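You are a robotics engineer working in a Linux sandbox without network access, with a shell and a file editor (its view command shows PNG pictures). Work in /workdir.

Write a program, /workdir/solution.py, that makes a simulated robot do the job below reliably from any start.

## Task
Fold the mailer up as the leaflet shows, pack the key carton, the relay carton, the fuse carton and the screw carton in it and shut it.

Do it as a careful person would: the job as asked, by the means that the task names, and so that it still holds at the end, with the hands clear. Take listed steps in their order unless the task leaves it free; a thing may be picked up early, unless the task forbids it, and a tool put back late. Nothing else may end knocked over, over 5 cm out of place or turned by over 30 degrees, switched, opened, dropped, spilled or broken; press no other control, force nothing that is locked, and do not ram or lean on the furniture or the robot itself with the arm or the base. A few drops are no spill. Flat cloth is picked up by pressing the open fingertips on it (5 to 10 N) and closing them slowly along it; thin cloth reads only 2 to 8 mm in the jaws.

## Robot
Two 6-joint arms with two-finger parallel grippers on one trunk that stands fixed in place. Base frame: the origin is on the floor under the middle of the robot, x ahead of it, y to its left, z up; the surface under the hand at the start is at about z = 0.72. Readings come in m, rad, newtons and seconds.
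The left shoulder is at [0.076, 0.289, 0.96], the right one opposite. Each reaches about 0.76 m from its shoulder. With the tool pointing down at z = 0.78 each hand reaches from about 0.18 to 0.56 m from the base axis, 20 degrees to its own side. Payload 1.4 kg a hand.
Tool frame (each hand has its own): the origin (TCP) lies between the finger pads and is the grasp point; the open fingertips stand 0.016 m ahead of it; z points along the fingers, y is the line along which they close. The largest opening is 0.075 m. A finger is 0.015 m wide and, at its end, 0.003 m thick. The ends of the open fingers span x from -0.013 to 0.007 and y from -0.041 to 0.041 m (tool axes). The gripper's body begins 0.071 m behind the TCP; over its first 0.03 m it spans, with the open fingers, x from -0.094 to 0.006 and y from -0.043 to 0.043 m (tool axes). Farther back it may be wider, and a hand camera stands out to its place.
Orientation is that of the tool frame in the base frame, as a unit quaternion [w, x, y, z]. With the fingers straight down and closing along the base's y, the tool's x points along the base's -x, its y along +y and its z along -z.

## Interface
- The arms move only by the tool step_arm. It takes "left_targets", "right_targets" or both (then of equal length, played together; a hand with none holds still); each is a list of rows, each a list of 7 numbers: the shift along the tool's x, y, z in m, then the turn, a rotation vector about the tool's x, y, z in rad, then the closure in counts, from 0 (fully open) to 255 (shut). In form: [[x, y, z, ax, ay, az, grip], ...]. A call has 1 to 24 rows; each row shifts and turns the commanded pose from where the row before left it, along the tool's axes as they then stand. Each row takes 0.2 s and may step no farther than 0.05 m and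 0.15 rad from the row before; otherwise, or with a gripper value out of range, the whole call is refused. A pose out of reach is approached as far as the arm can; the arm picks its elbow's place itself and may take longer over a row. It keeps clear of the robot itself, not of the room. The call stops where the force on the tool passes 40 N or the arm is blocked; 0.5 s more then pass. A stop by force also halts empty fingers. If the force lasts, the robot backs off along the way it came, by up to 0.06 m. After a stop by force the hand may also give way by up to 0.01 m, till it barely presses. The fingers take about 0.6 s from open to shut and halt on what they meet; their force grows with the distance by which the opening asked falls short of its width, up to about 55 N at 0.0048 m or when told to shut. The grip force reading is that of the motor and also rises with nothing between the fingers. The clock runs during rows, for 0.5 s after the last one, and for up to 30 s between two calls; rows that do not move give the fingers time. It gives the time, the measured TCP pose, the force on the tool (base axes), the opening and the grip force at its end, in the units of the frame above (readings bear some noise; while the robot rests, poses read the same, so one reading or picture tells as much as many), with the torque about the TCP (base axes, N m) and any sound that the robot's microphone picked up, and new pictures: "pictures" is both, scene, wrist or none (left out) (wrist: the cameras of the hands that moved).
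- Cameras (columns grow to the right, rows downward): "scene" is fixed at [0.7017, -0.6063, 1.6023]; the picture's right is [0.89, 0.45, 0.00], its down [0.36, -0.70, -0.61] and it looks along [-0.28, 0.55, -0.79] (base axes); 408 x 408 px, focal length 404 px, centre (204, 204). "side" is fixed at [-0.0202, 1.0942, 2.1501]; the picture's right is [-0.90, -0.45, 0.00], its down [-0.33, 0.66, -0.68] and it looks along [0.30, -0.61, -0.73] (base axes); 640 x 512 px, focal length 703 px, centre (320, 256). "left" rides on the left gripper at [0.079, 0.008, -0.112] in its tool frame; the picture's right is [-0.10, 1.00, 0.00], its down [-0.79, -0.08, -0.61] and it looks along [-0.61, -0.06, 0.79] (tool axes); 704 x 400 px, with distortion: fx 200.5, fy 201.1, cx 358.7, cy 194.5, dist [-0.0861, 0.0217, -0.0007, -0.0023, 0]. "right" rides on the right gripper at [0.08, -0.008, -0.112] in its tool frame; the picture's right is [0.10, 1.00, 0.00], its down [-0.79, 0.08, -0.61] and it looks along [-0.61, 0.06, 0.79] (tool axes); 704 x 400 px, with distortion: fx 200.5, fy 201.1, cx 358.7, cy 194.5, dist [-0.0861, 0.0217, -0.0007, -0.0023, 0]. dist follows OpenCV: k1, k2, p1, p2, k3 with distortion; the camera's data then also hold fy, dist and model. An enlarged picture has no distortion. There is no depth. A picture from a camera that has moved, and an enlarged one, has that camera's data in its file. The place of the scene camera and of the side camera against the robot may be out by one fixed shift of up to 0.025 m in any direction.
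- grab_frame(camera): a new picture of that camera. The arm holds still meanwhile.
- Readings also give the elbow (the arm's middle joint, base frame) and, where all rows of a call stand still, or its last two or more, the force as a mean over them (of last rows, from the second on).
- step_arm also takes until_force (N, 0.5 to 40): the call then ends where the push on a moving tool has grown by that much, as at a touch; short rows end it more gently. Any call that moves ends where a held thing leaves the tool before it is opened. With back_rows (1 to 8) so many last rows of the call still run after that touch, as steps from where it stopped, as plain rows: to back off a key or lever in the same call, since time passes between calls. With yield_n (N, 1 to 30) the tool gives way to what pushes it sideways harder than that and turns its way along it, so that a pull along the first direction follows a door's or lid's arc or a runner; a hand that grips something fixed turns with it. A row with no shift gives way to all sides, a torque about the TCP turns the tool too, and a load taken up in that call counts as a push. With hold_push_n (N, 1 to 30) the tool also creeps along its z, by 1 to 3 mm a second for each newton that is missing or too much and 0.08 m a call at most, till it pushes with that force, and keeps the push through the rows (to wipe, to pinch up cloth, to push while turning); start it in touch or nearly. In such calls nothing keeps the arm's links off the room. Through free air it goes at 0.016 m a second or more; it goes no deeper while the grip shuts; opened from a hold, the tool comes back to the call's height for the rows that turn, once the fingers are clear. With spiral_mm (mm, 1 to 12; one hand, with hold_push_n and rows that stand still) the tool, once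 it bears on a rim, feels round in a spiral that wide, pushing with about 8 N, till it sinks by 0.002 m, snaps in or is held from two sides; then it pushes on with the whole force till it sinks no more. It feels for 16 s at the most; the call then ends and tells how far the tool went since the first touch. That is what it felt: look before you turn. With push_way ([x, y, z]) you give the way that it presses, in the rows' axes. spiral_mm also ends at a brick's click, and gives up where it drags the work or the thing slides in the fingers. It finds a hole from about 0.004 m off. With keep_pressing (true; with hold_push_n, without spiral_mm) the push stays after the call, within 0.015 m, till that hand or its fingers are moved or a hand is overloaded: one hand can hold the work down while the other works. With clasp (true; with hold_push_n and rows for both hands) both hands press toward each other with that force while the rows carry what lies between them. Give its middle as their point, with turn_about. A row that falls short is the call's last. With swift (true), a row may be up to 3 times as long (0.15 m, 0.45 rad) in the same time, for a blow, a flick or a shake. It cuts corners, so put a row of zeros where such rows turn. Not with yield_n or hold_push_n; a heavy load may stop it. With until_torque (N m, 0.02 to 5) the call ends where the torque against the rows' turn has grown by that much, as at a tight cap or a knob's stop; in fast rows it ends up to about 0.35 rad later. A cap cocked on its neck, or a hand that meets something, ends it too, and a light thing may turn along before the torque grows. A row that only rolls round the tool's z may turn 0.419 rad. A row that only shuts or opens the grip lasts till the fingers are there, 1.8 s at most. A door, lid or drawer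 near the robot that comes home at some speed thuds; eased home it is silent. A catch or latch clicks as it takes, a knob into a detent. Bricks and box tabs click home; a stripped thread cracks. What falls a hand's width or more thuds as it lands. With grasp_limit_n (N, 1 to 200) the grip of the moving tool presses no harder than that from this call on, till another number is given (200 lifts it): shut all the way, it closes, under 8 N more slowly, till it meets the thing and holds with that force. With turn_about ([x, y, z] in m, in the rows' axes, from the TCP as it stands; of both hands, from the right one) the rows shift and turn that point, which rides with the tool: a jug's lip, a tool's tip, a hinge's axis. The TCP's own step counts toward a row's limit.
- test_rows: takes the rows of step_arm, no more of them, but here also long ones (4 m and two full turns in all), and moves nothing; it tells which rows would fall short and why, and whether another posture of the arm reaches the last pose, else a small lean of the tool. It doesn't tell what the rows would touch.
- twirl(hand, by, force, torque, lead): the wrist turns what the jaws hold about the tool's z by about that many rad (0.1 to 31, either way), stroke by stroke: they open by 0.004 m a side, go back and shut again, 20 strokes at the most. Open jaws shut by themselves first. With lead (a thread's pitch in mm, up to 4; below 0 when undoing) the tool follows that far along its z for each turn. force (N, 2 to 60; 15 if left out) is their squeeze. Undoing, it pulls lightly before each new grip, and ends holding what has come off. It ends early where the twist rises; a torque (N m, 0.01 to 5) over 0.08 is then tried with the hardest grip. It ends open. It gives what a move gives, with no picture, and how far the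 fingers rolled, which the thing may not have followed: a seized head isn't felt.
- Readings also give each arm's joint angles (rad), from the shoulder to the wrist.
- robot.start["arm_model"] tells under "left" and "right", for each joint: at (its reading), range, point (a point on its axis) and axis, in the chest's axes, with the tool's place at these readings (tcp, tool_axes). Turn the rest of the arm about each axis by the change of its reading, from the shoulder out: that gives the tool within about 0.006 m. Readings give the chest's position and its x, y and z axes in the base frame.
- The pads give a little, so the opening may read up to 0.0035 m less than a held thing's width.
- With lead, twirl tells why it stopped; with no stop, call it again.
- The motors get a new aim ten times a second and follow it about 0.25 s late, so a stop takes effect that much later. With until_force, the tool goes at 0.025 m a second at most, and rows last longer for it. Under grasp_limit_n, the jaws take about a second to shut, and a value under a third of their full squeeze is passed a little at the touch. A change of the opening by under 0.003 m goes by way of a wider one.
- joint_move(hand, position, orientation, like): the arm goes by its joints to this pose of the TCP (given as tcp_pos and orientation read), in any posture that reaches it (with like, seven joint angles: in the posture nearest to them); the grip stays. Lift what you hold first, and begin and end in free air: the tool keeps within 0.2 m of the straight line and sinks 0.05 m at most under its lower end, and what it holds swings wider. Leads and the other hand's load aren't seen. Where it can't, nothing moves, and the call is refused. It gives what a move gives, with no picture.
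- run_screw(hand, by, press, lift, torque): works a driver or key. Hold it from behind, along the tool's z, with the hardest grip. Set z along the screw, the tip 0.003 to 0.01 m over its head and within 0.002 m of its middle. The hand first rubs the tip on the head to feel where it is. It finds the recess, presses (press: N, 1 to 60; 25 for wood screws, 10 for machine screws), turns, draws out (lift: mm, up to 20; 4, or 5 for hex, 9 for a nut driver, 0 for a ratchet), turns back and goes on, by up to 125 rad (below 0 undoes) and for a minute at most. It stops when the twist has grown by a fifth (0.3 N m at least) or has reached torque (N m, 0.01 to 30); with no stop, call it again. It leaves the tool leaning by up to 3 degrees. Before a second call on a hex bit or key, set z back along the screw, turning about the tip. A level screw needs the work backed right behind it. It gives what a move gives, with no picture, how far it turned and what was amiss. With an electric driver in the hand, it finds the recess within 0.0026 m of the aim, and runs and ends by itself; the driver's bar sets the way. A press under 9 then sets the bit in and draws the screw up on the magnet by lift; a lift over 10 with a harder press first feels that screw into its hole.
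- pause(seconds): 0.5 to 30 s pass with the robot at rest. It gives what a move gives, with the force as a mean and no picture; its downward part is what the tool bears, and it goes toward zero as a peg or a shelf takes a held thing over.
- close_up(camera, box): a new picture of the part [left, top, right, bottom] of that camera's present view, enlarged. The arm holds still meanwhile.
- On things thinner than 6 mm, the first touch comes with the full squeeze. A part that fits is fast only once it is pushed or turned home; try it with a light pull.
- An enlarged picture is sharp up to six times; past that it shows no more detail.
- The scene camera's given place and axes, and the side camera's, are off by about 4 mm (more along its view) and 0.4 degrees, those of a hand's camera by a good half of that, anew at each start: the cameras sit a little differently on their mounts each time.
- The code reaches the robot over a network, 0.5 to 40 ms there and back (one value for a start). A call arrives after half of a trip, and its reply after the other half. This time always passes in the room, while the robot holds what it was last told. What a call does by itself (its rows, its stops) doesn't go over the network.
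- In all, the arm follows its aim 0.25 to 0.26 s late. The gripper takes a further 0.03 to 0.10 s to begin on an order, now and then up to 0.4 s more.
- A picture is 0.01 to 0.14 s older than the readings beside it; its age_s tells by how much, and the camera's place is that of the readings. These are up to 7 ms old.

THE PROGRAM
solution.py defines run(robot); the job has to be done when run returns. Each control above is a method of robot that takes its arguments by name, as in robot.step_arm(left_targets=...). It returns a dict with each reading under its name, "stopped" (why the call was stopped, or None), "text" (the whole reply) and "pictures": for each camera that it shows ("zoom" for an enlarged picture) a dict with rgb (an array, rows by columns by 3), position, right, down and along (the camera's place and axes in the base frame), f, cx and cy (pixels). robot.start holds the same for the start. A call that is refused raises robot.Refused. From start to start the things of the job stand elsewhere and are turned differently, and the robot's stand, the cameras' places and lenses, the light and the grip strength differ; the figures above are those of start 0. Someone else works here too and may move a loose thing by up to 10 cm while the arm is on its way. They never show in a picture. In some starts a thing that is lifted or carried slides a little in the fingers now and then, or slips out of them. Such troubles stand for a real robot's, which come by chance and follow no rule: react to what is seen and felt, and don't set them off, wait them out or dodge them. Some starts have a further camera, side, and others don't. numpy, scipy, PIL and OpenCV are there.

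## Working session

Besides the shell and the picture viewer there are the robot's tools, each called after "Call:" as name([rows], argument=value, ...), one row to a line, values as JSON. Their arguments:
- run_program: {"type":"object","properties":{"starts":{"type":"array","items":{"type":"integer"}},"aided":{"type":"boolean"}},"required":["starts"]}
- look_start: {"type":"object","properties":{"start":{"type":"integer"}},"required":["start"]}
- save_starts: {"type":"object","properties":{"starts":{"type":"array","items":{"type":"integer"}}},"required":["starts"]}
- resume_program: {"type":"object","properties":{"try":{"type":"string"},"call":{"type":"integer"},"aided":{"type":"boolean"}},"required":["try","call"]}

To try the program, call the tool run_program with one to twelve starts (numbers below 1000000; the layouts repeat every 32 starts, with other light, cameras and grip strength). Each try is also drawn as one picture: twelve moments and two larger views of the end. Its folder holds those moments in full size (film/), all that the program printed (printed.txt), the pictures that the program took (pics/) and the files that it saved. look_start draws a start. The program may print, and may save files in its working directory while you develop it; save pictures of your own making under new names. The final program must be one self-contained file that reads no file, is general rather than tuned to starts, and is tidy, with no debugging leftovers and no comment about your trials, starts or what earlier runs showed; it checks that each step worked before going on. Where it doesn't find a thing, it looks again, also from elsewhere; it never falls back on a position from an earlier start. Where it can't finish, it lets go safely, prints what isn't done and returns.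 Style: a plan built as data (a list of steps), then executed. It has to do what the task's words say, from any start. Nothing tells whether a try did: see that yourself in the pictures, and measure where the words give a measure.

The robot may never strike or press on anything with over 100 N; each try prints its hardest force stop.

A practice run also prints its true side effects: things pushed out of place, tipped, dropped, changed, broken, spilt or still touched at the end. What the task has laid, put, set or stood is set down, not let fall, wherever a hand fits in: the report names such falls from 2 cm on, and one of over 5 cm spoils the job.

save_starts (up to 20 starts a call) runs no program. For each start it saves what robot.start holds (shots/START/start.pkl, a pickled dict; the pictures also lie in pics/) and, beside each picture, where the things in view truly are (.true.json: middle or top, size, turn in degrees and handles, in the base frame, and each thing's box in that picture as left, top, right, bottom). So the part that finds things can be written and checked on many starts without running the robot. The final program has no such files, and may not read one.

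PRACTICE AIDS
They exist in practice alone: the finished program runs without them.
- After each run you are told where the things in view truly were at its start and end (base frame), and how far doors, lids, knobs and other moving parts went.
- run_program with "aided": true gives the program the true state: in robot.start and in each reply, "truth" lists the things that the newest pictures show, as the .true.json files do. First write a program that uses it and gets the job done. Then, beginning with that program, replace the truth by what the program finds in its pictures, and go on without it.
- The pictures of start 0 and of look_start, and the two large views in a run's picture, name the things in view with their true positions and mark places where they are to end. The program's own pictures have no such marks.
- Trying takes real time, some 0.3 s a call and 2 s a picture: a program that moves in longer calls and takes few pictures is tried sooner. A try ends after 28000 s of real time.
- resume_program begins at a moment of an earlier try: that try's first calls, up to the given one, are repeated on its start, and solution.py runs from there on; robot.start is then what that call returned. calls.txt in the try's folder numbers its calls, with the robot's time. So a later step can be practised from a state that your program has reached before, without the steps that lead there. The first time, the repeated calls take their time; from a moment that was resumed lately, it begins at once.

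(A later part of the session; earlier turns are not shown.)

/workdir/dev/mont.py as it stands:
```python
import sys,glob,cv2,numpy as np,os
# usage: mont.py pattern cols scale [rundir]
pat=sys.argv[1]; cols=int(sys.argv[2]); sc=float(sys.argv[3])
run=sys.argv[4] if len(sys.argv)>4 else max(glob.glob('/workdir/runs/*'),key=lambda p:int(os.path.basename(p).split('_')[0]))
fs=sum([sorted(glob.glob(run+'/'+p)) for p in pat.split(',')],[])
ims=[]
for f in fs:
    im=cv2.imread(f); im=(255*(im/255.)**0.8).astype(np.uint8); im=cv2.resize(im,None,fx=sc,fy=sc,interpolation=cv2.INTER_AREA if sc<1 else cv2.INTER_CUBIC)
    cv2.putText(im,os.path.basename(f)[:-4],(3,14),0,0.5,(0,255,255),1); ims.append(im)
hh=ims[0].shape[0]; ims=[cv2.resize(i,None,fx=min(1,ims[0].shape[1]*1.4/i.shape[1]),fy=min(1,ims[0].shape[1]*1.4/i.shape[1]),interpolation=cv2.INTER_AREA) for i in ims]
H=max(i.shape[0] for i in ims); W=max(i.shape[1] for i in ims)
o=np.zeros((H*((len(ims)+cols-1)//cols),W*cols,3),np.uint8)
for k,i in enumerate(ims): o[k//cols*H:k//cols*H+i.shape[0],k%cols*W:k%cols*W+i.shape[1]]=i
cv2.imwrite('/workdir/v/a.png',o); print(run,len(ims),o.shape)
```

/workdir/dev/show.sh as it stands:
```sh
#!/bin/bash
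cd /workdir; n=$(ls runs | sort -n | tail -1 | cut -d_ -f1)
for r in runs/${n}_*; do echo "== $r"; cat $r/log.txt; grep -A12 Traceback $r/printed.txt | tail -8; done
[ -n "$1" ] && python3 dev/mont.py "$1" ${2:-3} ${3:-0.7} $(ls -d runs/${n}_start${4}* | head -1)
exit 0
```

```bash
cd /workdir; dev/show.sh 'd*.png' 3 .7 | cut -c1-130 | grep -v 'roll\|open\|pinch\|#.. up\|#.. over'
```

```text
== runs/060_start28
#22 hold L[-69,22,0] e[-4,-3,-2] F[-1,-1,24] R[61,-136,38] e[1,-2,-2] F[1,-1,1] 
#23 low R[61,-133,3] e[1,-3,-1] F[0,0,0] 
#24 65 R[59,-86,44] e[-1,0,-1] F[1,-5,-1] 
#25 134 R[59,-70,50] e[-1,0,0] F[0,-5,-2] 
#26 134 R[60,-62,52] e[0,0,-3] F[1,-5,-2] 
#27 134 R[61,-52,52] e[1,-3,-3] F[1,-6,-1] 
#28 134 R[59,-38,51] e[-1,1,0] F[1,-5,-1] 
#29 134 R[59,-31,47] e[-1,0,1] F[0,-5,1] 
#30 134 R[59,-23,42] e[-1,2,0] F[0,-4,3] 
    a0 F=128 M[4,4,0],3,0
#32 press R[56,-6,19] e[-4,7,-7] F[0,-1,20] 
    a1 F=160 lfe=-69 rfe=-69 M[4,4,0],3,0
#34 back R[59,-91,110] e[-1,-1,0] F[0,0,-1] 
    a2 F=85 lfe=-37 rfe=-37 M[4,4,0],3,0
#36 to L[-70,23,108] e[0,-1,-2] F[0,0,-1] R[119,119,109] e[-1,-1,-1] F[-1,-1,0] 
    fix  137 at tip [ 2.7  0.4 -1.5] [ 0.1  0.1 -0.4] F=85 lfe=-37 M[-3,0,1],1,0
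#39 press R[68,194,2] e[-6,-3,0] F[5,-1,22] 
#45 hold L[-57,-17,2] e[-2,-2,0] F[-1,0,24] R[166,189,49] e[1,-1,-1] F[-1,-1,0] 
#46 down R[160,188,2] e[0,-2,-1] F[1,0,1] 
#47 in R[106,191,2] e[9,1,-1] F[4,2,-1] 
#48 90 R[100,104,113] e[3,-1,-10] F[1,3,-2] 
    b0 B=65 F=85 lfe=-37 lid=7 rlw=28 M[-3,0,1],1,0
#50 back R[190,180,47] e[0,-2,0] F[-2,-2,0] 
    b1 B=25 F=85 lfe=-37 rlw=15 M[-3,0,1],1,0
#53 hold L[-182,-15,2] e[-2,0,0] F[0,-1,23] R[174,202,34] e[-1,-1,-1] F[-1,-2,1] 
#54 under R[104,205,32] e[14,2,-3] F[5,2,-1] 
#55 95 R[80,53,127] e[5,-2,-4] F[2,5,0] 
    c0 B=95 lbe=-4 lfe=-36 liw=1 low=3 lid=4 rlw=16 row=-1 M[-3,-1,12],1,5
#57 134 R[84,30,97] e[12,-1,-5] F[4,5,0] 
#58 134 R[66,14,69] e[-4,-10,-3] F[1,1,2] 
#59 134 R[65,20,57] e[-2,-6,-1] F[1,1,2] 
#60 134 R[64,20,47] e[-1,-7,1] F[0,0,5] 
    c1 B=136 lbe=-1 lfe=-36 liw=1 lwt=-1 lid=2 rbe=-1 rlw=15 M[-3,-1,2],1,0
#62 press R[59,13,35] e[-6,-1,6] F[0,3,22] 
#63 dwell R[60,11,31] e[-5,-2,2] F[0,3,21] 
#64 dwell R[63,9,28] e[-2,-5,-1] F[-1,4,20] 
#65 dwell R[67,6,22] e[2,-7,-7] F[0,4,18] 
    c2 B=161 lfe=-36 liw=1 lwt=-1 lid=-12 rbe=-71 rlw=10 M[-3,-1,1],1,0
#68 back R[190,94,123] e[0,-1,-2] F[-1,-2,0] 
    c3 lbe=-36 lfe=-36 liw=1 lwt=-1 rbe=-36 rlw=11 M[-3,-1,2],1,0
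#70 pre R[111,111,16] e[0,-2,-2] F[-1,-2,0] 
    db0 B=94 lbe=-36 lfe=-36 liw=1 lwt=-1 rbe=-36 rlw=11 M[-3,0,2],1,0
#73 in R[55,58,24] e[0,2,2] F[2,-2,3] 
    db1 B=80 lfe=-36 liw=1 rbe=172 rlw=11 M[-3,0,2],1,0
#75 back R[198,-2,98] e[-2,-2,-2] F[0,0,-1] 
    db2 lbe=-36 lfe=-36 liw=1 rbe=90 rlw=11 M[-3,0,2],1,0
#77 pre R[121,-108,17] e[0,-4,-1] F[0,-1,1] 
    df0 F=81 lbe=-36 lfe=-36 liw=1 rfe=-36 M[-3,0,2],1,0
#80 in R[57,-57,22] e[1,-2,-1] F[1,0,0] 
    df1 F=79 lbe=-36 lfe=-36 liw=1 low=-1 rbe=90 rfe=172 M[-3,0,2],1,0
#83 back R[198,-2,99] e[-2,-2,-1] F[-1,-1,1] 
    df2 lbe=-36 lfe=-36 liw=1 low=-1 rfe=91 rlw=11 M[-3,0,2],1,0
runs/060_start28 6 (556, 1479, 3)
```

```bash
cd /workdir; ls; ls src dev; wc -l src/*.py dev/*.py; cat solution.py
```

```text
dev
pics
runs
shots
solution.py
src
start0
v
dev:
__pycache__
arm.py
base.py
c1.py
cal.pkl
cal10.pkl
cal27.pkl
calfit.py
chk.py
dry.py
e1.py
exp.py
exp2.py
fitkp.py
fric.py
geo.py
layouts.py
lib.py
mkcal.py
model.py
mont.py
ops.py
ops_old.py
opt.py
ortho.py
pnp0.py
pre.py
sets.pkl
show.sh
summ.py
t1.py
t10.py
t11.py
t2.py
t3.py
t4.py
t5.py
t6.py
t7.py
t8.py
t9.py

src:
p1_geom.py
p2_arm.py
p3_mailer.py
p4_see.py
p6_rig.py
    77 src/p1_geom.py
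   109 src/p2_arm.py
    76 src/p3_mailer.py
   171 src/p4_see.py
    81 src/p6_rig.py
    36 dev/arm.py
    56 dev/base.py
    10 dev/c1.py
    27 dev/calfit.py
    67 dev/chk.py
    72 dev/dry.py
    37 dev/e1.py
    79 dev/exp.py
    75 dev/exp2.py
    13 dev/fitkp.py
    17 dev/fric.py
    27 dev/geo.py
    26 dev/layouts.py
    79 dev/lib.py
    16 dev/mkcal.py
    70 dev/model.py
    14 dev/mont.py
   121 dev/ops.py
   193 dev/ops_old.py
    67 dev/opt.py
    18 dev/ortho.py
    34 dev/pnp0.py
    18 dev/pre.py
    13 dev/summ.py
    15 dev/t1.py
     6 dev/t10.py
    12 dev/t11.py
    53 dev/t2.py
    12 dev/t3.py
     5 dev/t4.py
    18 dev/t5.py
    13 dev/t6.py
    13 dev/t7.py
    19 dev/t8.py
    18 dev/t9.py
  1883 total
import sys; sys.path.insert(0,'/workdir/dev')
from ops import *
def run(robot):
    x=resume(robot,'051',21)
    front_wall(x,1); back_wall(x,1); back_over(x,1); ears(x,1,'d')
```

```bash
cd /workdir; cat src/p1_geom.py src/p2_arm.py src/p3_mailer.py src/p6_rig.py
```

```text
import cv2
import numpy as np
from scipy.optimize import least_squares
from scipy.spatial.transform import Rotation

# ---------------------------------------------------------------- geometry

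HANDS = ('left', 'right')
BENCH = 720.0


def sin(a):
    return np.sin(np.radians(a))


def cos(a):
    return np.cos(np.radians(a))


def unit(v):
    v = np.asarray(v, float)
    return v / (np.linalg.norm(v, axis=-1, keepdims=True) + 1e-12)


def turn(axis, degrees):
    return Rotation.from_rotvec(unit(axis) * np.radians(degrees)).as_matrix()


def frame(p=(0, 0, 0), R=np.eye(3)):
    T = np.eye(4)
    T[:3, :3], T[:3, 3] = R, p
    return T


def flat_frame(x, y, yaw, z=BENCH):
    return frame((x, y, z), turn((0, 0, 1), yaw))


def yaw_of(T):
    return np.degrees(np.arctan2(T[1, 0], T[0, 0]))


def wrap(a, period=360):
    return (a + period / 2) % period - period / 2


def inv(T):
    return frame(-T[:3, :3].T @ T[:3, 3], T[:3, :3].T)


def apply(T, P):
    return np.asarray(P, float) @ T[:3, :3].T + T[:3, 3]


def twist(v):
    return frame(v[:3], Rotation.from_rotvec(v[3:6]).as_matrix())


def untwist(T):
    return np.r_[T[:3, 3], Rotation.from_matrix(T[:3, :3]).as_rotvec()]


def blend(A, B, t):
    return A @ twist(untwist(inv(A) @ B) * t)


def tool(z, fin):
    """Orientation with the fingers along z and their fins (the tool's -x) toward `fin`."""
    z = unit(z)
    x = unit(z * (z @ fin) - np.asarray(fin, float))
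    return np.column_stack([x, np.cross(z, x), z])


def leaning(tilt, toward, fin):
    """Fingers `tilt` degrees off straight down, tips toward heading `toward`, fins toward heading `fin`."""
    return turn((sin(toward), -cos(toward), 0), tilt) @ tool((0, 0, -1), (cos(fin), sin(fin), 0))

# ---------------------------------------------------------------- arms

JOINTS = [0, 1, 3, 4, 5, 6]
STIFFNESS = np.array([80, 80, 80, 10, 10, 10]) * 1e3      # N mm / rad
FLEX = np.array([.5, .5, 4, 4, 4, 4]) * 1e-6              # rad / N mm, beyond the encoders
DRAG = np.array([4, 13, 8, 6, 8, 6]) * 1e-3               # rad by which friction holds a joint back
SHOULDER_TORQUE = 9600                                    # N mm; with more, the arm counts as blocked
MOST_BIAS = np.array([.03, .03, .03, .12, .1, .05])
LINK_MASS = np.array([1.3, 1, .45, .4, .65])
OPEN = 75.0
TIP = np.array([1., 0, 16])


def read_pose(reply, hand):
    w, x, y, z = reply[hand + '_orientation']
    return frame(np.array(reply[hand + '_tcp_pos']) * 1e3, Rotation.from_quat([x, y, z, w]).as_matrix())


class Arm:
    """One arm: its kinematics, what calibration adds to them, and the command that it holds."""

    def __init__(self, start, hand):
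        model, chest = start['arm_model'][hand], np.array(start['chest position'])
        self.hand, self.side = hand, 1 if hand == 'right' else -1
        self.at, self.range = np.array(model['at'])[JOINTS], np.array(model['range'])[JOINTS]
        self.points, self.axes = (np.array(model['point'])[JOINTS] + chest) * 1e3, unit(np.array(model['axis'])[JOINTS])
        self.home = frame((np.array(model['tcp']) + chest) * 1e3, Rotation.from_matrix(np.array(model['tool_axes']).T).as_matrix())
        self.skew = [np.cross(np.eye(3), a) for a in self.axes]
        self.nominal_mount = frame((79.5, -7.75 * self.side, -111.3),
                                   Rotation.from_euler('xyz', (-37.74, 0, 90 - 5.585 * self.side), degrees=True).as_matrix())
        self.mount, self.offset, self.gain = self.nominal_mount, np.zeros(6), np.zeros(6)
        self.drag, self.bias, self.way = DRAG, np.zeros(6), np.zeros(6)
        self.opening, self.tip = OPEN, TIP
        self.read(start)
        self.restart(start)

    def read(self, reply):
        self.q = np.array(reply[self.hand + '_joint angles'])[JOINTS]
        self.gap = reply[self.hand + '_finger_gap'] * 1e3
        self.force, self.torque = np.array(reply[self.hand + '_force']), np.array(reply[self.hand + '_torque']) * 1e3

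    def restart(self, reply):
        """Take up the command from where the arm stands."""
        self.sent, self.aim, self.goal = read_pose(reply, self.hand), self.pose(), self.q.copy()
        self.push, self.bias = np.zeros(3), np.zeros(6)

    def chain(self, q):
        R, p, axes, points = np.eye(3), np.zeros(3), [], []
        for d, axis, point, K in zip(q - self.at, self.axes, self.points, self.skew):
            axes.append(R @ axis)
            points.append(R @ point + p)
            R = R @ (np.eye(3) + np.sin(d) * K + (1 - np.cos(d)) * K @ K)
            p = points[-1] - R @ point
        return frame(p, R) @ self.home, np.array(axes), np.array(points)

    def jacobian(self, q):
        T, axes, points = self.chain(q)
        return T, np.vstack([np.cross(axes, T[:3, 3] - points).T, axes.T])

    def gravity(self, q):
        T, A, P = self.chain(q)
        centres = np.array([(P[1] + P[2]) / 2, (P[2] + P[3]) / 2, P[4], P[5], apply(T, (-40, 0, -80))])
        levers = np.array([np.zeros(3)] + [LINK_MASS[j - 1:] @ (centres[j - 1:] - P[j]) for j in range(1, 6)])
        return 9.81 * (A[:, 1] * levers[:, 0] - A[:, 0] * levers[:, 1])

    def error(self, q):
        """By how much the joints truly stand beyond the readings q."""
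        return self.offset + self.gain * (q - self.at) + FLEX * self.gravity(q)

    def pose(self):
        """Where the tool truly is."""
        load = self.jacobian(self.q)[1].T @ np.r_[self.force, self.torque] * (np.linalg.norm(self.force) > 6)
        return self.chain(self.q + self.error(self.q) + FLEX * load / 2)[0]

    def solve(self, T, q):
        """Readings at which the tool is truly at T, and the miss in mm."""
        q = q + self.error(q)
        for _ in range(40):
            A, J = self.jacobian(q)
            e = np.r_[T[:3, 3] - A[:3, 3], Rotation.from_matrix(T[:3, :3] @ A[:3, :3].T).as_rotvec() * 200]
            if np.abs(e).max() < .05:
                break
            J[3:] *= 200
            d = J.T @ np.linalg.solve(J @ J.T + 100 * np.eye(6), e)
            q = q + d * min(1, .5 / np.abs(d).max())
        return q - self.error(q - self.error(q)), np.abs(e).max()

    def room(self, q):
        """How far, in rad, the joints are from their stops and the elbow from straight."""
        return min((q - self.range[:, 0]).min(), (self.range[:, 1] - q).min(), q[2] - .4)

    def reach(self, T):
        q, miss = self.solve(T, self.at)
        return self.room(q) if miss < 1 else -1 - miss / 100

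    def steer(self):
        """Lean the command against what keeps the tool off its aim."""
        lag = self.goal - self.solve(self.pose(), self.q)[0]
        self.bias = np.clip(self.bias + .7 * lag, -MOST_BIAS, MOST_BIAS)

    def command(self, T, push):
        """The pose to send so that the soft joints bring the tool to T with its tip pushing so."""
        q, _ = self.solve(T, self.goal)
        self.way, self.goal = np.clip(self.way + (q - self.goal) / .002, -1, 1), q
        A, J = self.jacobian(q)
        torque = J.T @ np.r_[push, np.cross(A[:3, :3] @ self.tip, push)]
        torque *= min(1, SHOULDER_TORQUE / (abs(torque[1]) + 1))
        return self.chain(q + self.way * self.drag + self.bias + torque * (1 / STIFFNESS + FLEX / 2))[0]

# ---------------------------------------------------------------- the mailer
# Its frame: the origin under the middle of the floor, x to the right, y toward the lid.

CARD = 2.8


def mirrored(outline):
    return [(-x, y) for x, y in outline][::-1]


def make_panels():
    """name: (parent, a point of the crease, its direction, outline on the flat blank)."""
    def whole(half):
        return half + mirrored(half)
    ear = [(100, 64.3), (153, 64.3), (157, 68.3), (157, 106), (133, 119.3), (100, 121.7)]
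    panels = {
        'floor': (None, None, None, whole([(103.2, -61.5), (103.2, 61.5)])),
        'front': ('floor', (0, -61.5), (-1, 0), whole([(0, -114), (7, -117), (10, -124), (100, -124), (100, -61.5)])[1:]),
        'back': ('floor', (0, 61.5), (1, 0), whole([(100, 61.5), (100, 124.4)])),
        'lid': ('back', (0, 124.4), (1, 0), whole([(92.4, 124.4), (92.4, 244.1)])),
        'tuck': ('lid', (0, 244.1), (1, 0), whole([(87.3, 244.1), (87.3, 278), (84.5, 288), (77, 296.5), (65, 300)]))}
    for name, parent, outline in (
            ('front ear', 'front', [(x, -y) for x, y in ear][::-1]),
            ('back ear', 'back', ear),
            ('wing', 'lid', [(92.4, 126.7), (106, 130.4), (119, 138.8), (131, 154), (145.4, 176.5), (145.4, 218), (92.4, 236.6)]),
            ('outer', 'floor', [(103.2, -62.7), (166.4, -62.7), (166.4, 62.7), (103.2, 62.7)]),
            ('top', '{} outer', [(166.4, -58.7), (173.2, -58.4), (173.2, 58.4), (166.4, 58.7)]),
            ('inner', '{} top', [(173.2, -58.4), (233.4, -55.7), (233.4, 55.7), (173.2, 58.4)])):
        for side, hand in zip((-1, 1), HANDS):
            panels[f'{hand} {name}'] = (parent.format(hand), (side * outline[0][0], 0), (0, -side),
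                                        outline if side > 0 else mirrored(outline))
    return panels


PANELS = make_panels()
NAMES = list(PANELS)
SLOTS = [[(x + dx, y + dy) for dx, dy in ((-2.1, -12.7), (-2.1, 12.7), (2.1, 12.7), (2.1, -12.7))]
         for x in (-96.5, 96.5) for y in (-31.8, 31.8)]


def panel_frames(angles):
    """For each panel, the motion from the flat blank to its place with the creases at these angles."""
    frames = {'floor': np.eye(4)}
    for name, (parent, point, way, _) in list(PANELS.items())[1:]:
        a, K, c = angles.get(name, 0), np.array([[0, 0, way[1]], [0, 0, -way[0]], [-way[1], way[0], 0]]), np.array([*point, CARD / 2])
        R = np.eye(3) + sin(a) * K + (1 - cos(a)) * K @ K
        frames[name] = frames[parent] @ frame(c - R @ c, R)
    return frames


def on_crease(name, m):
    for child, (parent, point, way, outline) in list(PANELS.items())[1:]:
        k = 0 if way[1] else 1
        span = [v[1 - k] for v in outline if v[k] == point[k]]
        if name in (child, parent) and abs(m[k] - point[k]) < .01 and min(span) <= m[1 - k] <= max(span):
            return True
    return False


def make_edges(step=4):
    """Points along all outlines: panel, x, y, direction, whether on a crease."""
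    rows = []
    for i, name in enumerate(NAMES):
        for loop in [PANELS[name][3]] + (SLOTS if name == 'floor' else []):
            for a, b in zip(np.array(loop, float), np.roll(loop, -1, 0)):
                n = int(np.linalg.norm(b - a) / step)
                for t in (np.arange(n) + .5) / max(n, 1):
                    m = a + (b - a) * t
                    if abs(m[0]) > 233 and 19 < abs(m[1]) < 44:
                        m[0] = np.copysign(236.3, m[0])
                    rows.append([i, *m, *unit(b - a), on_crease(name, m)])
    return np.array(rows)


EDGES = make_edges()

# ---------------------------------------------------------------- moving


class Trouble(Exception):
    """A step cannot be done."""


def to(p=None, R=None, push=(0, 0, 0), opening=None, tip=None, speed=None):
    """A waypoint: where the tool's point `tip` goes, the tool's orientation, its push in N and the opening."""
    return dict(p=p, R=R, push=np.array(push, float), opening=opening, tip=tip, speed=speed)


def rows_between(A, B, opening):
    v = untwist(inv(A) @ B)
    n = int(max(np.linalg.norm(v[:3]) / 49, np.linalg.norm(v[3:]) / .148)) + 1
    grip = int(round(255 * (1 - opening / OPEN)))
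    return [[*map(float, Rotation.from_rotvec(-v[3:] * i / n).apply(v[:3] / n / 1e3)), *map(float, v[3:] / n), grip] for i in range(n)]


class Rig:
    """The robot: both arms, moved along waypoints, and its cameras."""

    def __init__(self, robot):
        self.robot = robot
        self.arms = {h: Arm(robot.start, h) for h in HANDS}
        self.clicks, self.lags = 0, []

    def call(self, control, **arguments):
        reply = getattr(self.robot, control)(**arguments)
        if 'left_tcp_pos' in reply:
            for arm in self.arms.values():
                arm.read(reply)
        return reply

    def views(self, reply):
        return [View(picture, self.arms.get(name)) for name, picture in reply['pictures'].items()]

    def look(self, *cameras):
        return [self.views(self.call('grab_frame', camera=c))[0] for c in cameras]

    def rows(self, arm, path, place, speed, spin):
        rows = []
        for point in path:
            arm.tip = arm.tip if point['tip'] is None else np.array(point['tip'], float)
            arm.opening = arm.opening if point['opening'] is None else point['opening']
            A, push = arm.aim @ frame(arm.tip), place[:3, :3] @ point['push']
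            B = frame(A[:3, 3] if point['p'] is None else apply(place, point['p']),
                      A[:3, :3] if point['R'] is None else place[:3, :3] @ point['R'])
            v = untwist(inv(A) @ B)
            n = int(max(np.linalg.norm(v[:3]) / (point['speed'] or speed), np.linalg.norm(v[3:]) / spin,
                        np.linalg.norm(push - arm.push) / 4) * .999) + 1
            for t in np.arange(1, n + 1) / n:
                arm.aim = blend(A, B, t) @ frame(-arm.tip)
                command = arm.command(arm.aim, arm.push + (push - arm.push) * t)
                rows += rows_between(arm.sent, command, arm.opening)
                arm.sent = command
            arm.push = push
        return rows

    def move(self, place, paths, speed=35, spin=.13, wait=1, **options):
        """Play waypoints, given per hand in the frame `place`. Tells whether they ran to their end."""
        rows = {h: self.rows(self.arms[h], p if isinstance(p, list) else [p], place, speed, spin) for h, p in paths.items()}
        n = max(map(len, rows.values())) + wait
        for r in rows.values():
            r += [[0] * 6 + r[-1][6:]] * (n - len(r))
        for i in range(0, n, 24):
            reply = self.call('step_arm', **{h + '_targets': r[i:i + 24] for h, r in rows.items()}, **options)
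            if reply['stopped'] or 'out of reach' in reply['text']:
                for arm in self.arms.values():
                    arm.restart(reply)
                return False
        return True


    def recover(self):
        """After a stop, draw both hands back and give the arms a known command again."""
        self.move(np.eye(4), {h: to(apply(a.aim, a.tip - (0, 0, 30)) + (0, 0, 30)) for h, a in self.arms.items()}, speed=15)
        for hand, arm in self.arms.items():
            arm.sent = arm.command(arm.aim, arm.push)
            x, y, z, w = Rotation.from_matrix(arm.sent[:3, :3]).as_quat()
            self.call('joint_move', hand=hand, position=list(map(float, arm.sent[:3, 3] / 1e3)), orientation=list(map(float, (w, x, y, z))))
```

```bash
cd /workdir; cat dev/ops.py dev/lib.py
```

```text
from lib import *
I=np.interp
N=leaning(0,0,90)
HN={1:'right',-1:'left'}
def on(panel,p,**ang): return apply(panel_frames({k.replace('_',' '):v for k,v in ang.items()})[panel],p)
def resume(robot,f,n):
    return X(robot,glob.glob(f'/workdir/runs/{f}*/c{n}.st')[0])
def ori(side,front=0,fin=90): return turn((0,1,0),side)@turn((1,0,0),front)@leaning(0,0,fin)
FLIP=np.diag([-1.,1,1]); FY=np.diag([1.,-1,1])
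def mir(w):
    w=dict(w)
    if w['p'] is not None: w['p']=FLIP@np.array(w['p'],float)
    if w['R'] is not None: w['R']=FLIP@w['R']@FY
    if w['tip'] is not None: w['tip']=FY@np.array(w['tip'],float)
    w['push']=FLIP@w['push']; return w
def A(x,s,W=None,O=None,tag='',**k):
    f=lambda P: None if P is None else [w if s>0 else mir(w) for w in (P if isinstance(P,list) else [P])]
    if not x.go(*((f(O),f(W)) if s>0 else (f(W),f(O))),tag=tag,**k):
        x.zoom('zz',(0,30,40),80); raise Trouble('stopped')
def T_(x,s,W,tag='',**k):
    for w in W:
        A(x,s,w,tag=tag,wait=0,**k)
        if not hasattr(x,'dry'): x.arms[HN[s]].steer()
def relax(x,s): x.arms[HN[s]].bias=np.zeros(6)
def dwell(x,s,w,z,n=5):
    for i in range(n):
        if x.tip(HN[s])[2]<z: break
        A(x,s,w,tag='dwell',wait=6)
def holdpath(p,R,f=20,z=90,tip=TIP): return [to((*p,z),R,opening=0,tip=tip),to((*p,15),speed=20),to((*p,2),push=(0,0,-2),speed=4),to((*p,2),push=(0,0,-2)),to((*p,2),push=(0,0,-f))]
def here(x,s): return x.tip(HN[s],x.arms[HN[s]].aim)*(s,1,1)
def unhold(x,s,z=90):
    p=here(x,-s)*(-1,1,1); return [to(p),to((p[0],p[1],z),speed=25)]
def ang(x,n):
    n={'front':'front wall','back':'back wall','tuck':'tuck flap'}.get(n,n)
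    return x.th['mailer '+n]['now']
def pic(x,s,name,box=(200,40,520,280)): x.wz(name,HN[s],box)
def TM(x): m=x.th['mailer']; return flat_frame(*np.array(m['centre'][:2])*1e3,m['yaw'])
def anchor(x): x.D=x.M@inv(TM(x))
def follow(x): x.M=x.D@TM(x)
def fix(x,s,tag=''):
    v=x.look(HN[s])[0]; T,info,n=fit_flat(v,x.M,getattr(x,'flat',NAMES)); M=v.pose@T; d=untwist(inv(x.M)@M); tip=x.tip(HN[s])
    x.p('    fix',tag,n,'at tip',np.round(apply(inv(x.M)@M,tip)-tip,1),np.round(np.degrees(d[3:]),1),x.angles())
    if n>50 and np.abs(d[3:5]).max()<.05: x.M=M
    x.save()
def meas(x,s,tag=''):
    a=x.arms[HN[s]]; v=x.look(HN[s])[0]; T,info,n=fit_flat(v,x.M,getattr(x,'flat',NAMES)); H=inv(T)@inv(a.mount); g=a.gap/2
    x.p('    meas',tag,n,np.round(apply(H,[(1,-g,16),(1,g,16)]),1).tolist(),x.angles())
def pinch(x,s,p,out,R0,tx=1,end=-25,near=36.5,help=6,P=11,tilt=1.6,F=20,gap=75,look=False,spin=.12,slow=True):
    """p: where the near finger's inner face goes"""
    R=lambda t: turn((-sin(out),cos(out),0),t)@R0
    sy=np.sign(R0[:2,1]@[cos(out),sin(out)]); u=np.array([cos(out),sin(out),0]); D=np.array((0,0,-F))-u*help; M=x.M; p=np.array(p)-1.5*u[:2]
    A(x,s,to((*p,35),R(tilt),opening=gap,tip=(tx,-(gap/2+1.5)*sy,16)),tag='over',wait=2); fix(x,s)
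    A(x,s,[to((*p,9),speed=10),to((*p,2.5),push=(0,0,-1),speed=3),to((*p,2.5),push=(0,0,-5)),to((*p,2),push=(0,0,-12)),to((*p,2),push=D)],tag='press',wait=2)
    if look: meas(x,s)
    A(x,s,to((*p,2),push=D,opening=0),tag='pinch',wait=1,grasp_limit_n=P)
    if look: meas(x,s)
    t=(tx,-(near+(gap-75)/2)*sy,16)
    if slow: A(x,s,[to((*p,2),R(-2.5),push=D,tip=t)],spin=.008,tag='roll')
    A(x,s,to((*p,2),R(end),push=D,tip=t),spin=spin,tag='roll',wait=0)
    held=x.arms[HN[s]].gap>50
    A(x,s,to((*p,3),push=(0,0,-10),opening=75),tag='open',wait=3,grasp_limit_n=200)
    A(x,s,[to(np.array((*p,20))+u*3,speed=12),to((*p,60),R(0))],tag='up'); x.M=M
    if not held: raise Trouble('slipped')


def Rs(lean,hd=0,rho=0): return turn((1,0,0),rho)@turn((0,0,1),hd)@turn((0,1,0),lean)@N
def row(table,a):
    t=np.array(table,float); return [I(a,t[:,0],c) for c in t[:,1:].T]
def tagged(w,**k): return w|dict(ang={n.replace('_',' '):v for n,v in k.items()})
def front_pinch(x,s):
    A(x,s,to((40,-50,100),leaning(0,0,180),tip=TIP),to((-190,-20,130),N,tip=TIP),tag='to')
    pinch(x,s,(40,-50),-90,leaning(0,0,180),end=-35,near=35)
    x.flat=[n for n in NAMES if 'front' not in n]
def front_wall(x,s,tag='a'):
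    A(x,s,[to((60,-134,60),ori(0,12,180),tip=(1,37.5,16),opening=75),to((60,-134,40))],holdpath((-65,25),leaning(32,15,90)),tag='hold',wait=2)
    A(x,s,to((60,-130,4),speed=8),tag='low')
    def arc(a,f=3.5,rad=0,way=None):
        P=np.array([-63*cos(a)+2,63*sin(a)-12]) if a<=90 else np.array([-54*cos(a)-2*sin(a),1.4+54*sin(a)-2*cos(a)]); w=a if way is None else way
        return tagged(to((60,-61.5+P[0],P[1]),push=(0,f*sin(w)+rad*cos(a),f*cos(w)-rad*sin(a))),front=max(a,15))
    A(x,s,[arc(15,0,5),arc(25,3,4),arc(35,3,3),arc(45,3.5,2),arc(55),arc(65)],speed=5,tag='65')
    T_(x,s,[arc(a,f,0,w) for a,f,w in((80,4,80),(92,4.2,92),(105,4.5,105),(116,5,116),(126,5,126),(134,5.5,136))],speed=8,tag='134'); pic(x,s,tag+'0')
    A(x,s,[arc(146,14,0,160),arc(155,27,0,170)],speed=4,tag='press',wait=3); dwell(x,s,arc(155,27,0,170),24); pic(x,s,tag+'1'); relax(x,s)
    A(x,s,[arc(a,0) for a in(158,140,120,100,85)]+[to((60,-85,49)),to((60,-90,110))],speed=12,tag='back'); pic(x,s,tag+'2'); follow(x)
    x.ang=dict(front=90); x.ang.update({h+' front ear':-41 for h in HANDS})
def back_wall(x,s,tag='b'):
    A(x,s,[to((150,-20,140),N,tip=TIP),to((120,120,110),leaning(25,90,90))],unhold(x,s,110),tag='to')
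    pinch(x,s,(76,197),0,leaning(30,90,90),tx=6,end=-26,F=18,P=10)
    A(x,s,to((165,190,50),Rs(55,-20),tip=(1,-39,16),opening=75),holdpath((-55,-15),ori(-22,5,100),z=110),tag='hold',wait=2)
    A(x,s,[to((165,190,30)),to((160,190,3),speed=6)],tag='down',wait=2)
    A(x,s,[to((97,190,3),push=(-1,0,0),speed=3)],tag='in')
    def b(th,f=1.5,X=97): return tagged(to(on('back',(X,190,-2),back=th),Rs(55+th/10,min(0,-20+th/5),th*.55),push=(0,-f*sin(th),f*cos(th))),back=th)
    A(x,s,[b(a) for a in(10,20,30,45,60,72)],speed=12,tag='90'); x.zoom(tag+'0',(0,60,60),80)
    A(x,s,[b(a,0) for a in(60,45,35,25)]+[to(on('back',(190,190,-8),back=25))],speed=25,tag='back'); x.zoom(tag+'1',(0,60,60),80); follow(x)
OVER=((15,90,145,3,55,21,76),(35,75,145,3,55,18,78),(60,75,145,3,58,4,87),(80,75,140,3,50,-3,95),(95,75,130,4,38,-3,102),(110,72,105,5,30,0,105),(122,70,80,5,30,0,105),(133,65,56,5,30,0,105),(148,65,55,4,26,0,105),(162,65,55,3,22,0,105))
def back_over(x,s,tag='c'):
    def b(th,f=0,way=None,X=None):
        Xt,r,off,*o=row(OVER,th); w=th if way is None else way
        return tagged(to(on('back',(X or Xt,61.5+r,-off),back=th),ori(*o),push=(0,-f*sin(w),f*cos(w)),tip=TIP,opening=0),back=max(th,33),lid=I(th,(150,162),(0,-14)))
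    A(x,s,b(15,X=175),[to(here(x,-s)*(-1,1,1)),to((-70,-20,100),speed=20),to((-178,-20,100))]+holdpath((-180,-15),ori(-28,0),z=40),tag='hold',wait=2)
    A(x,s,b(15),tag='under',speed=15)
    A(x,s,[b(a,I(a,(30,90),(0,2))) for a in(35,50,65,80,95)],speed=15,tag='95'); x.zoom(tag+'0',(0,60,60),80)
    T_(x,s,[b(110,2.2,112),b(122,3,128),b(128,3.7,136),b(134,5,145)],speed=10,tag='134'); pic(x,s,tag+'1')
    A(x,s,[b(146,14,162),b(155,27,170)],speed=4,tag='press',wait=3); dwell(x,s,b(155,27,170),24); pic(x,s,tag+'2'); relax(x,s)
    A(x,s,[b(a) for a in(158,145,133,122,110,95,80)]+[to((190,95,125),ori(45,5))],speed=15,tag='back'); x.zoom(tag+'3',(0,60,60),80); follow(x)
    x.ang.update(back=88,lid=0); x.ang.update({h+' back ear':-41 for h in HANDS}); x.flat=[n for n in x.flat if not any(k in n for k in('back','lid','tuck','wing'))]
EAR={'back':((-60,24,40,0,75),(-45,19,40,0,75),(-15,9,40,0,75),(15,5,40,3,75),(45,5,40,10,72),(75,5,40,20,60),(105,4,40,30,50),(135,3,38,37,42),(170,3,30,42,28)),
     'front':((-60,8,5,15,185),(-45,6,5,15,185),(-15,6,15,15,190),(15,5,30,10,190),(45,5,40,10,190),(75,5,45,10,190),(105,5,45,8,190),(135,6,40,0,185),(170,4,30,-10,180))}
def ear(x,s,wall,tag='e',w0=86,peak=174):
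    sy=1 if wall=='back' else -1; n=f'right {wall} ear'
    def P(e,f=0,more=0):
        off,*o=row(EAR[wall],e); T=panel_frames({wall:w0-6*(e>130)*(f>0),n:e})[n]
        return to(apply(T,(145,sy*(61.5+20),-off-more)),ori(*o),push=T[:3,2]*f,tip=TIP,opening=0)|dict(ang={f'{HN[s]} {wall} ear':max(e,-41 if f or e<0 else 86)})
    p=P(-48,0,4)['p']
    if wall=='back': A(x,s,[to((215,110,70),ori(35,10,75),tip=TIP,opening=0),to((170,135,30)),to(p+(8,12,0),speed=12),P(-48,0,4)|dict(speed=6)],tag='pre')
    else: A(x,s,[to((170,-30,130),ori(20,10,140),tip=TIP,opening=0),to(p+(0,-4,75),ori(*EAR[wall][1][2:])),P(-48,0,4)|dict(speed=15)],tag='pre')
    pic(x,s,tag+'0')
    A(x,s,[P(e,1.3) for e in(-35,-15,5,25,45,65,85,105,125,145,160,peak)],speed=8,tag='in',wait=2); pic(x,s,tag+'1')
    A(x,s,[P(e) for e in(150,125,105,85,65)]+[to((160,sy*25,50),speed=15),to((200,0,100),ori(30,5,100))],speed=12,tag='back'); pic(x,s,tag+'2')
def ears(x,s,tag):
    ear(x,s,'back',tag+'b'); ear(x,s,'front',tag+'f')
def rehold(x,s,p,R): A(x,s,O=unhold(x,s,50)+holdpath(p,R,z=50),tag='hold',wait=2)
import sys,glob,pickle,time,json
for _f in sorted(glob.glob('/workdir/src/p*.py')): exec(compile(open(_f).read(),_f,'exec'),globals())
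np.set_printoptions(precision=2, suppress=True, linewidth=200)
def load(s): return pickle.load(open(f'/workdir/shots/{s}/start.pkl','rb'))
def truth(s):
    th={}
    for f in glob.glob(f'/workdir/shots/{s}/pics/*.true.json'):
        for t in json.load(open(f))['things']: th[t['name']]=t
    return th
def grid(ims,cols,name='/workdir/v/a.png',sc=1):
    H=max(i.shape[0] for i in ims); W=max(i.shape[1] for i in ims); o=np.zeros((H*((len(ims)+cols-1)//cols),W*cols,3),np.uint8)
    for k,i in enumerate(ims): o[k//cols*H:k//cols*H+i.shape[0],k%cols*W:k%cols*W+i.shape[1]]=i
    if sc!=1: o=cv2.resize(o,None,fx=sc,fy=sc,interpolation=cv2.INTER_AREA)
    cv2.imwrite(name,o[:,:,::-1])
def short(n):
    S={'mailer front wall':'F','mailer back wall':'B','mailer lid':'lid','mailer tuck flap':'tuck'}
    return S.get(n) or ''.join(w[0] for w in n.split()[1:])
def ints(v): return '['+','.join(str(int(round(x))) for x in v)+']'
class X(Rig):
    flat=NAMES; ang={}
    def __init__(s,robot,state=None):
        s.full=open('full.txt','w'); s.out=open('log.txt','w'); s.robot=robot
        if state:
            s.__dict__.update(pickle.load(open(state,'rb'))); return
        s.calls=0; s.th={}; s.new={}; Rig.__init__(s,robot); s.note(robot.start)
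        s.cams={k:View(v) for k,v in robot.start['pictures'].items() if k not in HANDS}
        s.start=[n for n in range(32) if np.abs(np.array(truth(n)['mailer']['centre'])-s.th['mailer']['centre']).max()<.0015][0] if s.th else None
    def p(s,*a): print(*a,file=s.out,flush=True)
    def note(s,r):
        s.full.write(r['text']+'\n\n'); s.full.flush(); s.r=r
        if r.get('truth'): s.new={t['name']:t for t in r['truth']}; s.th.update(s.new)
    def call(s,c,**k):
        s.calls+=1; r=Rig.call(s,c,**k); s.note(r); return r
    def save(s,name=None):
        for c in s.cams.values(): c.rgb=c.image=None
        pickle.dump({k:v for k,v in s.__dict__.items() if k not in('full','out','robot','r')},open(f'c{s.calls}.st','wb'))
    def calib(s):
        st=s.robot.start; V=[View(p,s.arms.get(n)) for n,p in st['pictures'].items()]; M,_=find_blank(V); sights=[]
        def add(V,M):
            for v in V:
                if v.arm:
                    T,info,n=fit_flat(v,find_blank([v],M)[0])
                    if n>100: sights.append((v,T,info))
                    else: s.p('few',n)
        add(V,M); M,e=calibrate(s.arms,sights,M); c=flat_frame(np.clip(M[0,3],350,400),np.clip(M[1,3],-120,0),0)
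        for a in s.arms.values(): a.restart(st)
        for dx,dy,z,tilt,tow,fin in((-20,150,130,0,0,90),(50,160,100,25,20,120),(-30,140,70,10,45,45),(10,150,70,30,90,10)):
            ok=s.move(c,{h:to((dx,-a.side*dy,z),leaning(tilt,tow*a.side,fin*a.side)) for h,a in s.arms.items()},wait=2)
            if not ok: s.p('calib move failed',s.r['text'][:300])
            add(s.look(*HANDS),M)
        M,e=calibrate(s.arms,sights,M); s.M=M; m=s.th['mailer']
        s.p('cal',round(e,2),ints(M[:2,3]-np.array(m['centre'][:2])*1e3),round(yaw_of(M)-m['yaw'],1),*[f"off{ints(a.offset*1e3)} g{ints(a.gain*1e3)}" for a in s.arms.values()])
        for a in s.arms.values(): a.aim=a.pose()
        pickle.dump(sights,open('sights.pkl','wb'))
    def tip(s,h,T=None):
        a=s.arms[h]; return apply(inv(s.M)@(a.pose() if T is None else T),a.tip)
    def go(s,L=None,R=None,tag='',**k):
        P={h:p for h,p in zip(HANDS,(L,R)) if p is not None}; ok=s.move(s.M,P,**k); r=s.r; o=f"#{s.calls} {tag} "
        for h in P:
            a=s.arms[h]; o+=f"{h[0].upper()}{ints(s.tip(h))} e{ints(s.tip(h)-s.tip(h,a.aim))} F{ints(s.M[:3,:3].T@a.force)} "
            if a.room(a.goal)<.03: o+=f'!!room{a.goal} '
            if abs(a.gap-a.opening)>1.5: o+=f"gap{a.gap:.1f} "
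        if r['stopped']: o+='STOP '+r['stopped'][11:90]
        extra=[l for l in r['text'].split('\n') if not l.startswith(('left_','right_','t:','chest','stopped','stops so')) and 'joints allow' not in l]
        if extra: o+=' | '+' '.join(extra)[:300]
        s.p(o); s.save(); return ok
    def angles(s):
        o=' '.join(f"{short(n)}={t['now']:.0f}" for n,t in sorted(s.new.items()) if 'now' in t and abs(t['now'])>0.6)
        if 'mailer' in s.new:
            m=s.new['mailer']; o+=f" M{ints(apply(inv(s.M),np.array(m['centre'])*1e3))},{m['yaw']-yaw_of(s.M):.0f},{m['tilt']}"
        return o
    def wz(s,name,h,box=(200,40,520,280)):
        r=s.call('close_up',camera=h,box=list(box)); cv2.imwrite(name+'.png',r['pictures']['zoom']['rgb'][:,:,::-1]); s.p('   ',name,s.angles()); s.save()
    def pic(s,name,h):
        v=s.look(h)[0]; cv2.imwrite(name+'.png',v.rgb[:,:,::-1]); s.p('   ',name,s.angles()); pickle.dump((v,s.M,s.new,{k:(a.pose(),a.gap) for k,a in s.arms.items()}),open(name+'.view','wb')); return v
    def zoom(s,name,p=(0,0,30),half=60,cam='scene'):
        c=s.cams[cam]; u=c.project(apply(inv(c.pose)@s.M,p)); s.wz(name,cam,[int(u[0]-half),int(u[1]-half),int(u[0]+half),int(u[1]+half)])
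    def setM(s):
        m=s.th['mailer']; s.M=flat_frame(*np.array(m['centre'][:2])*1e3,m['yaw'])
```

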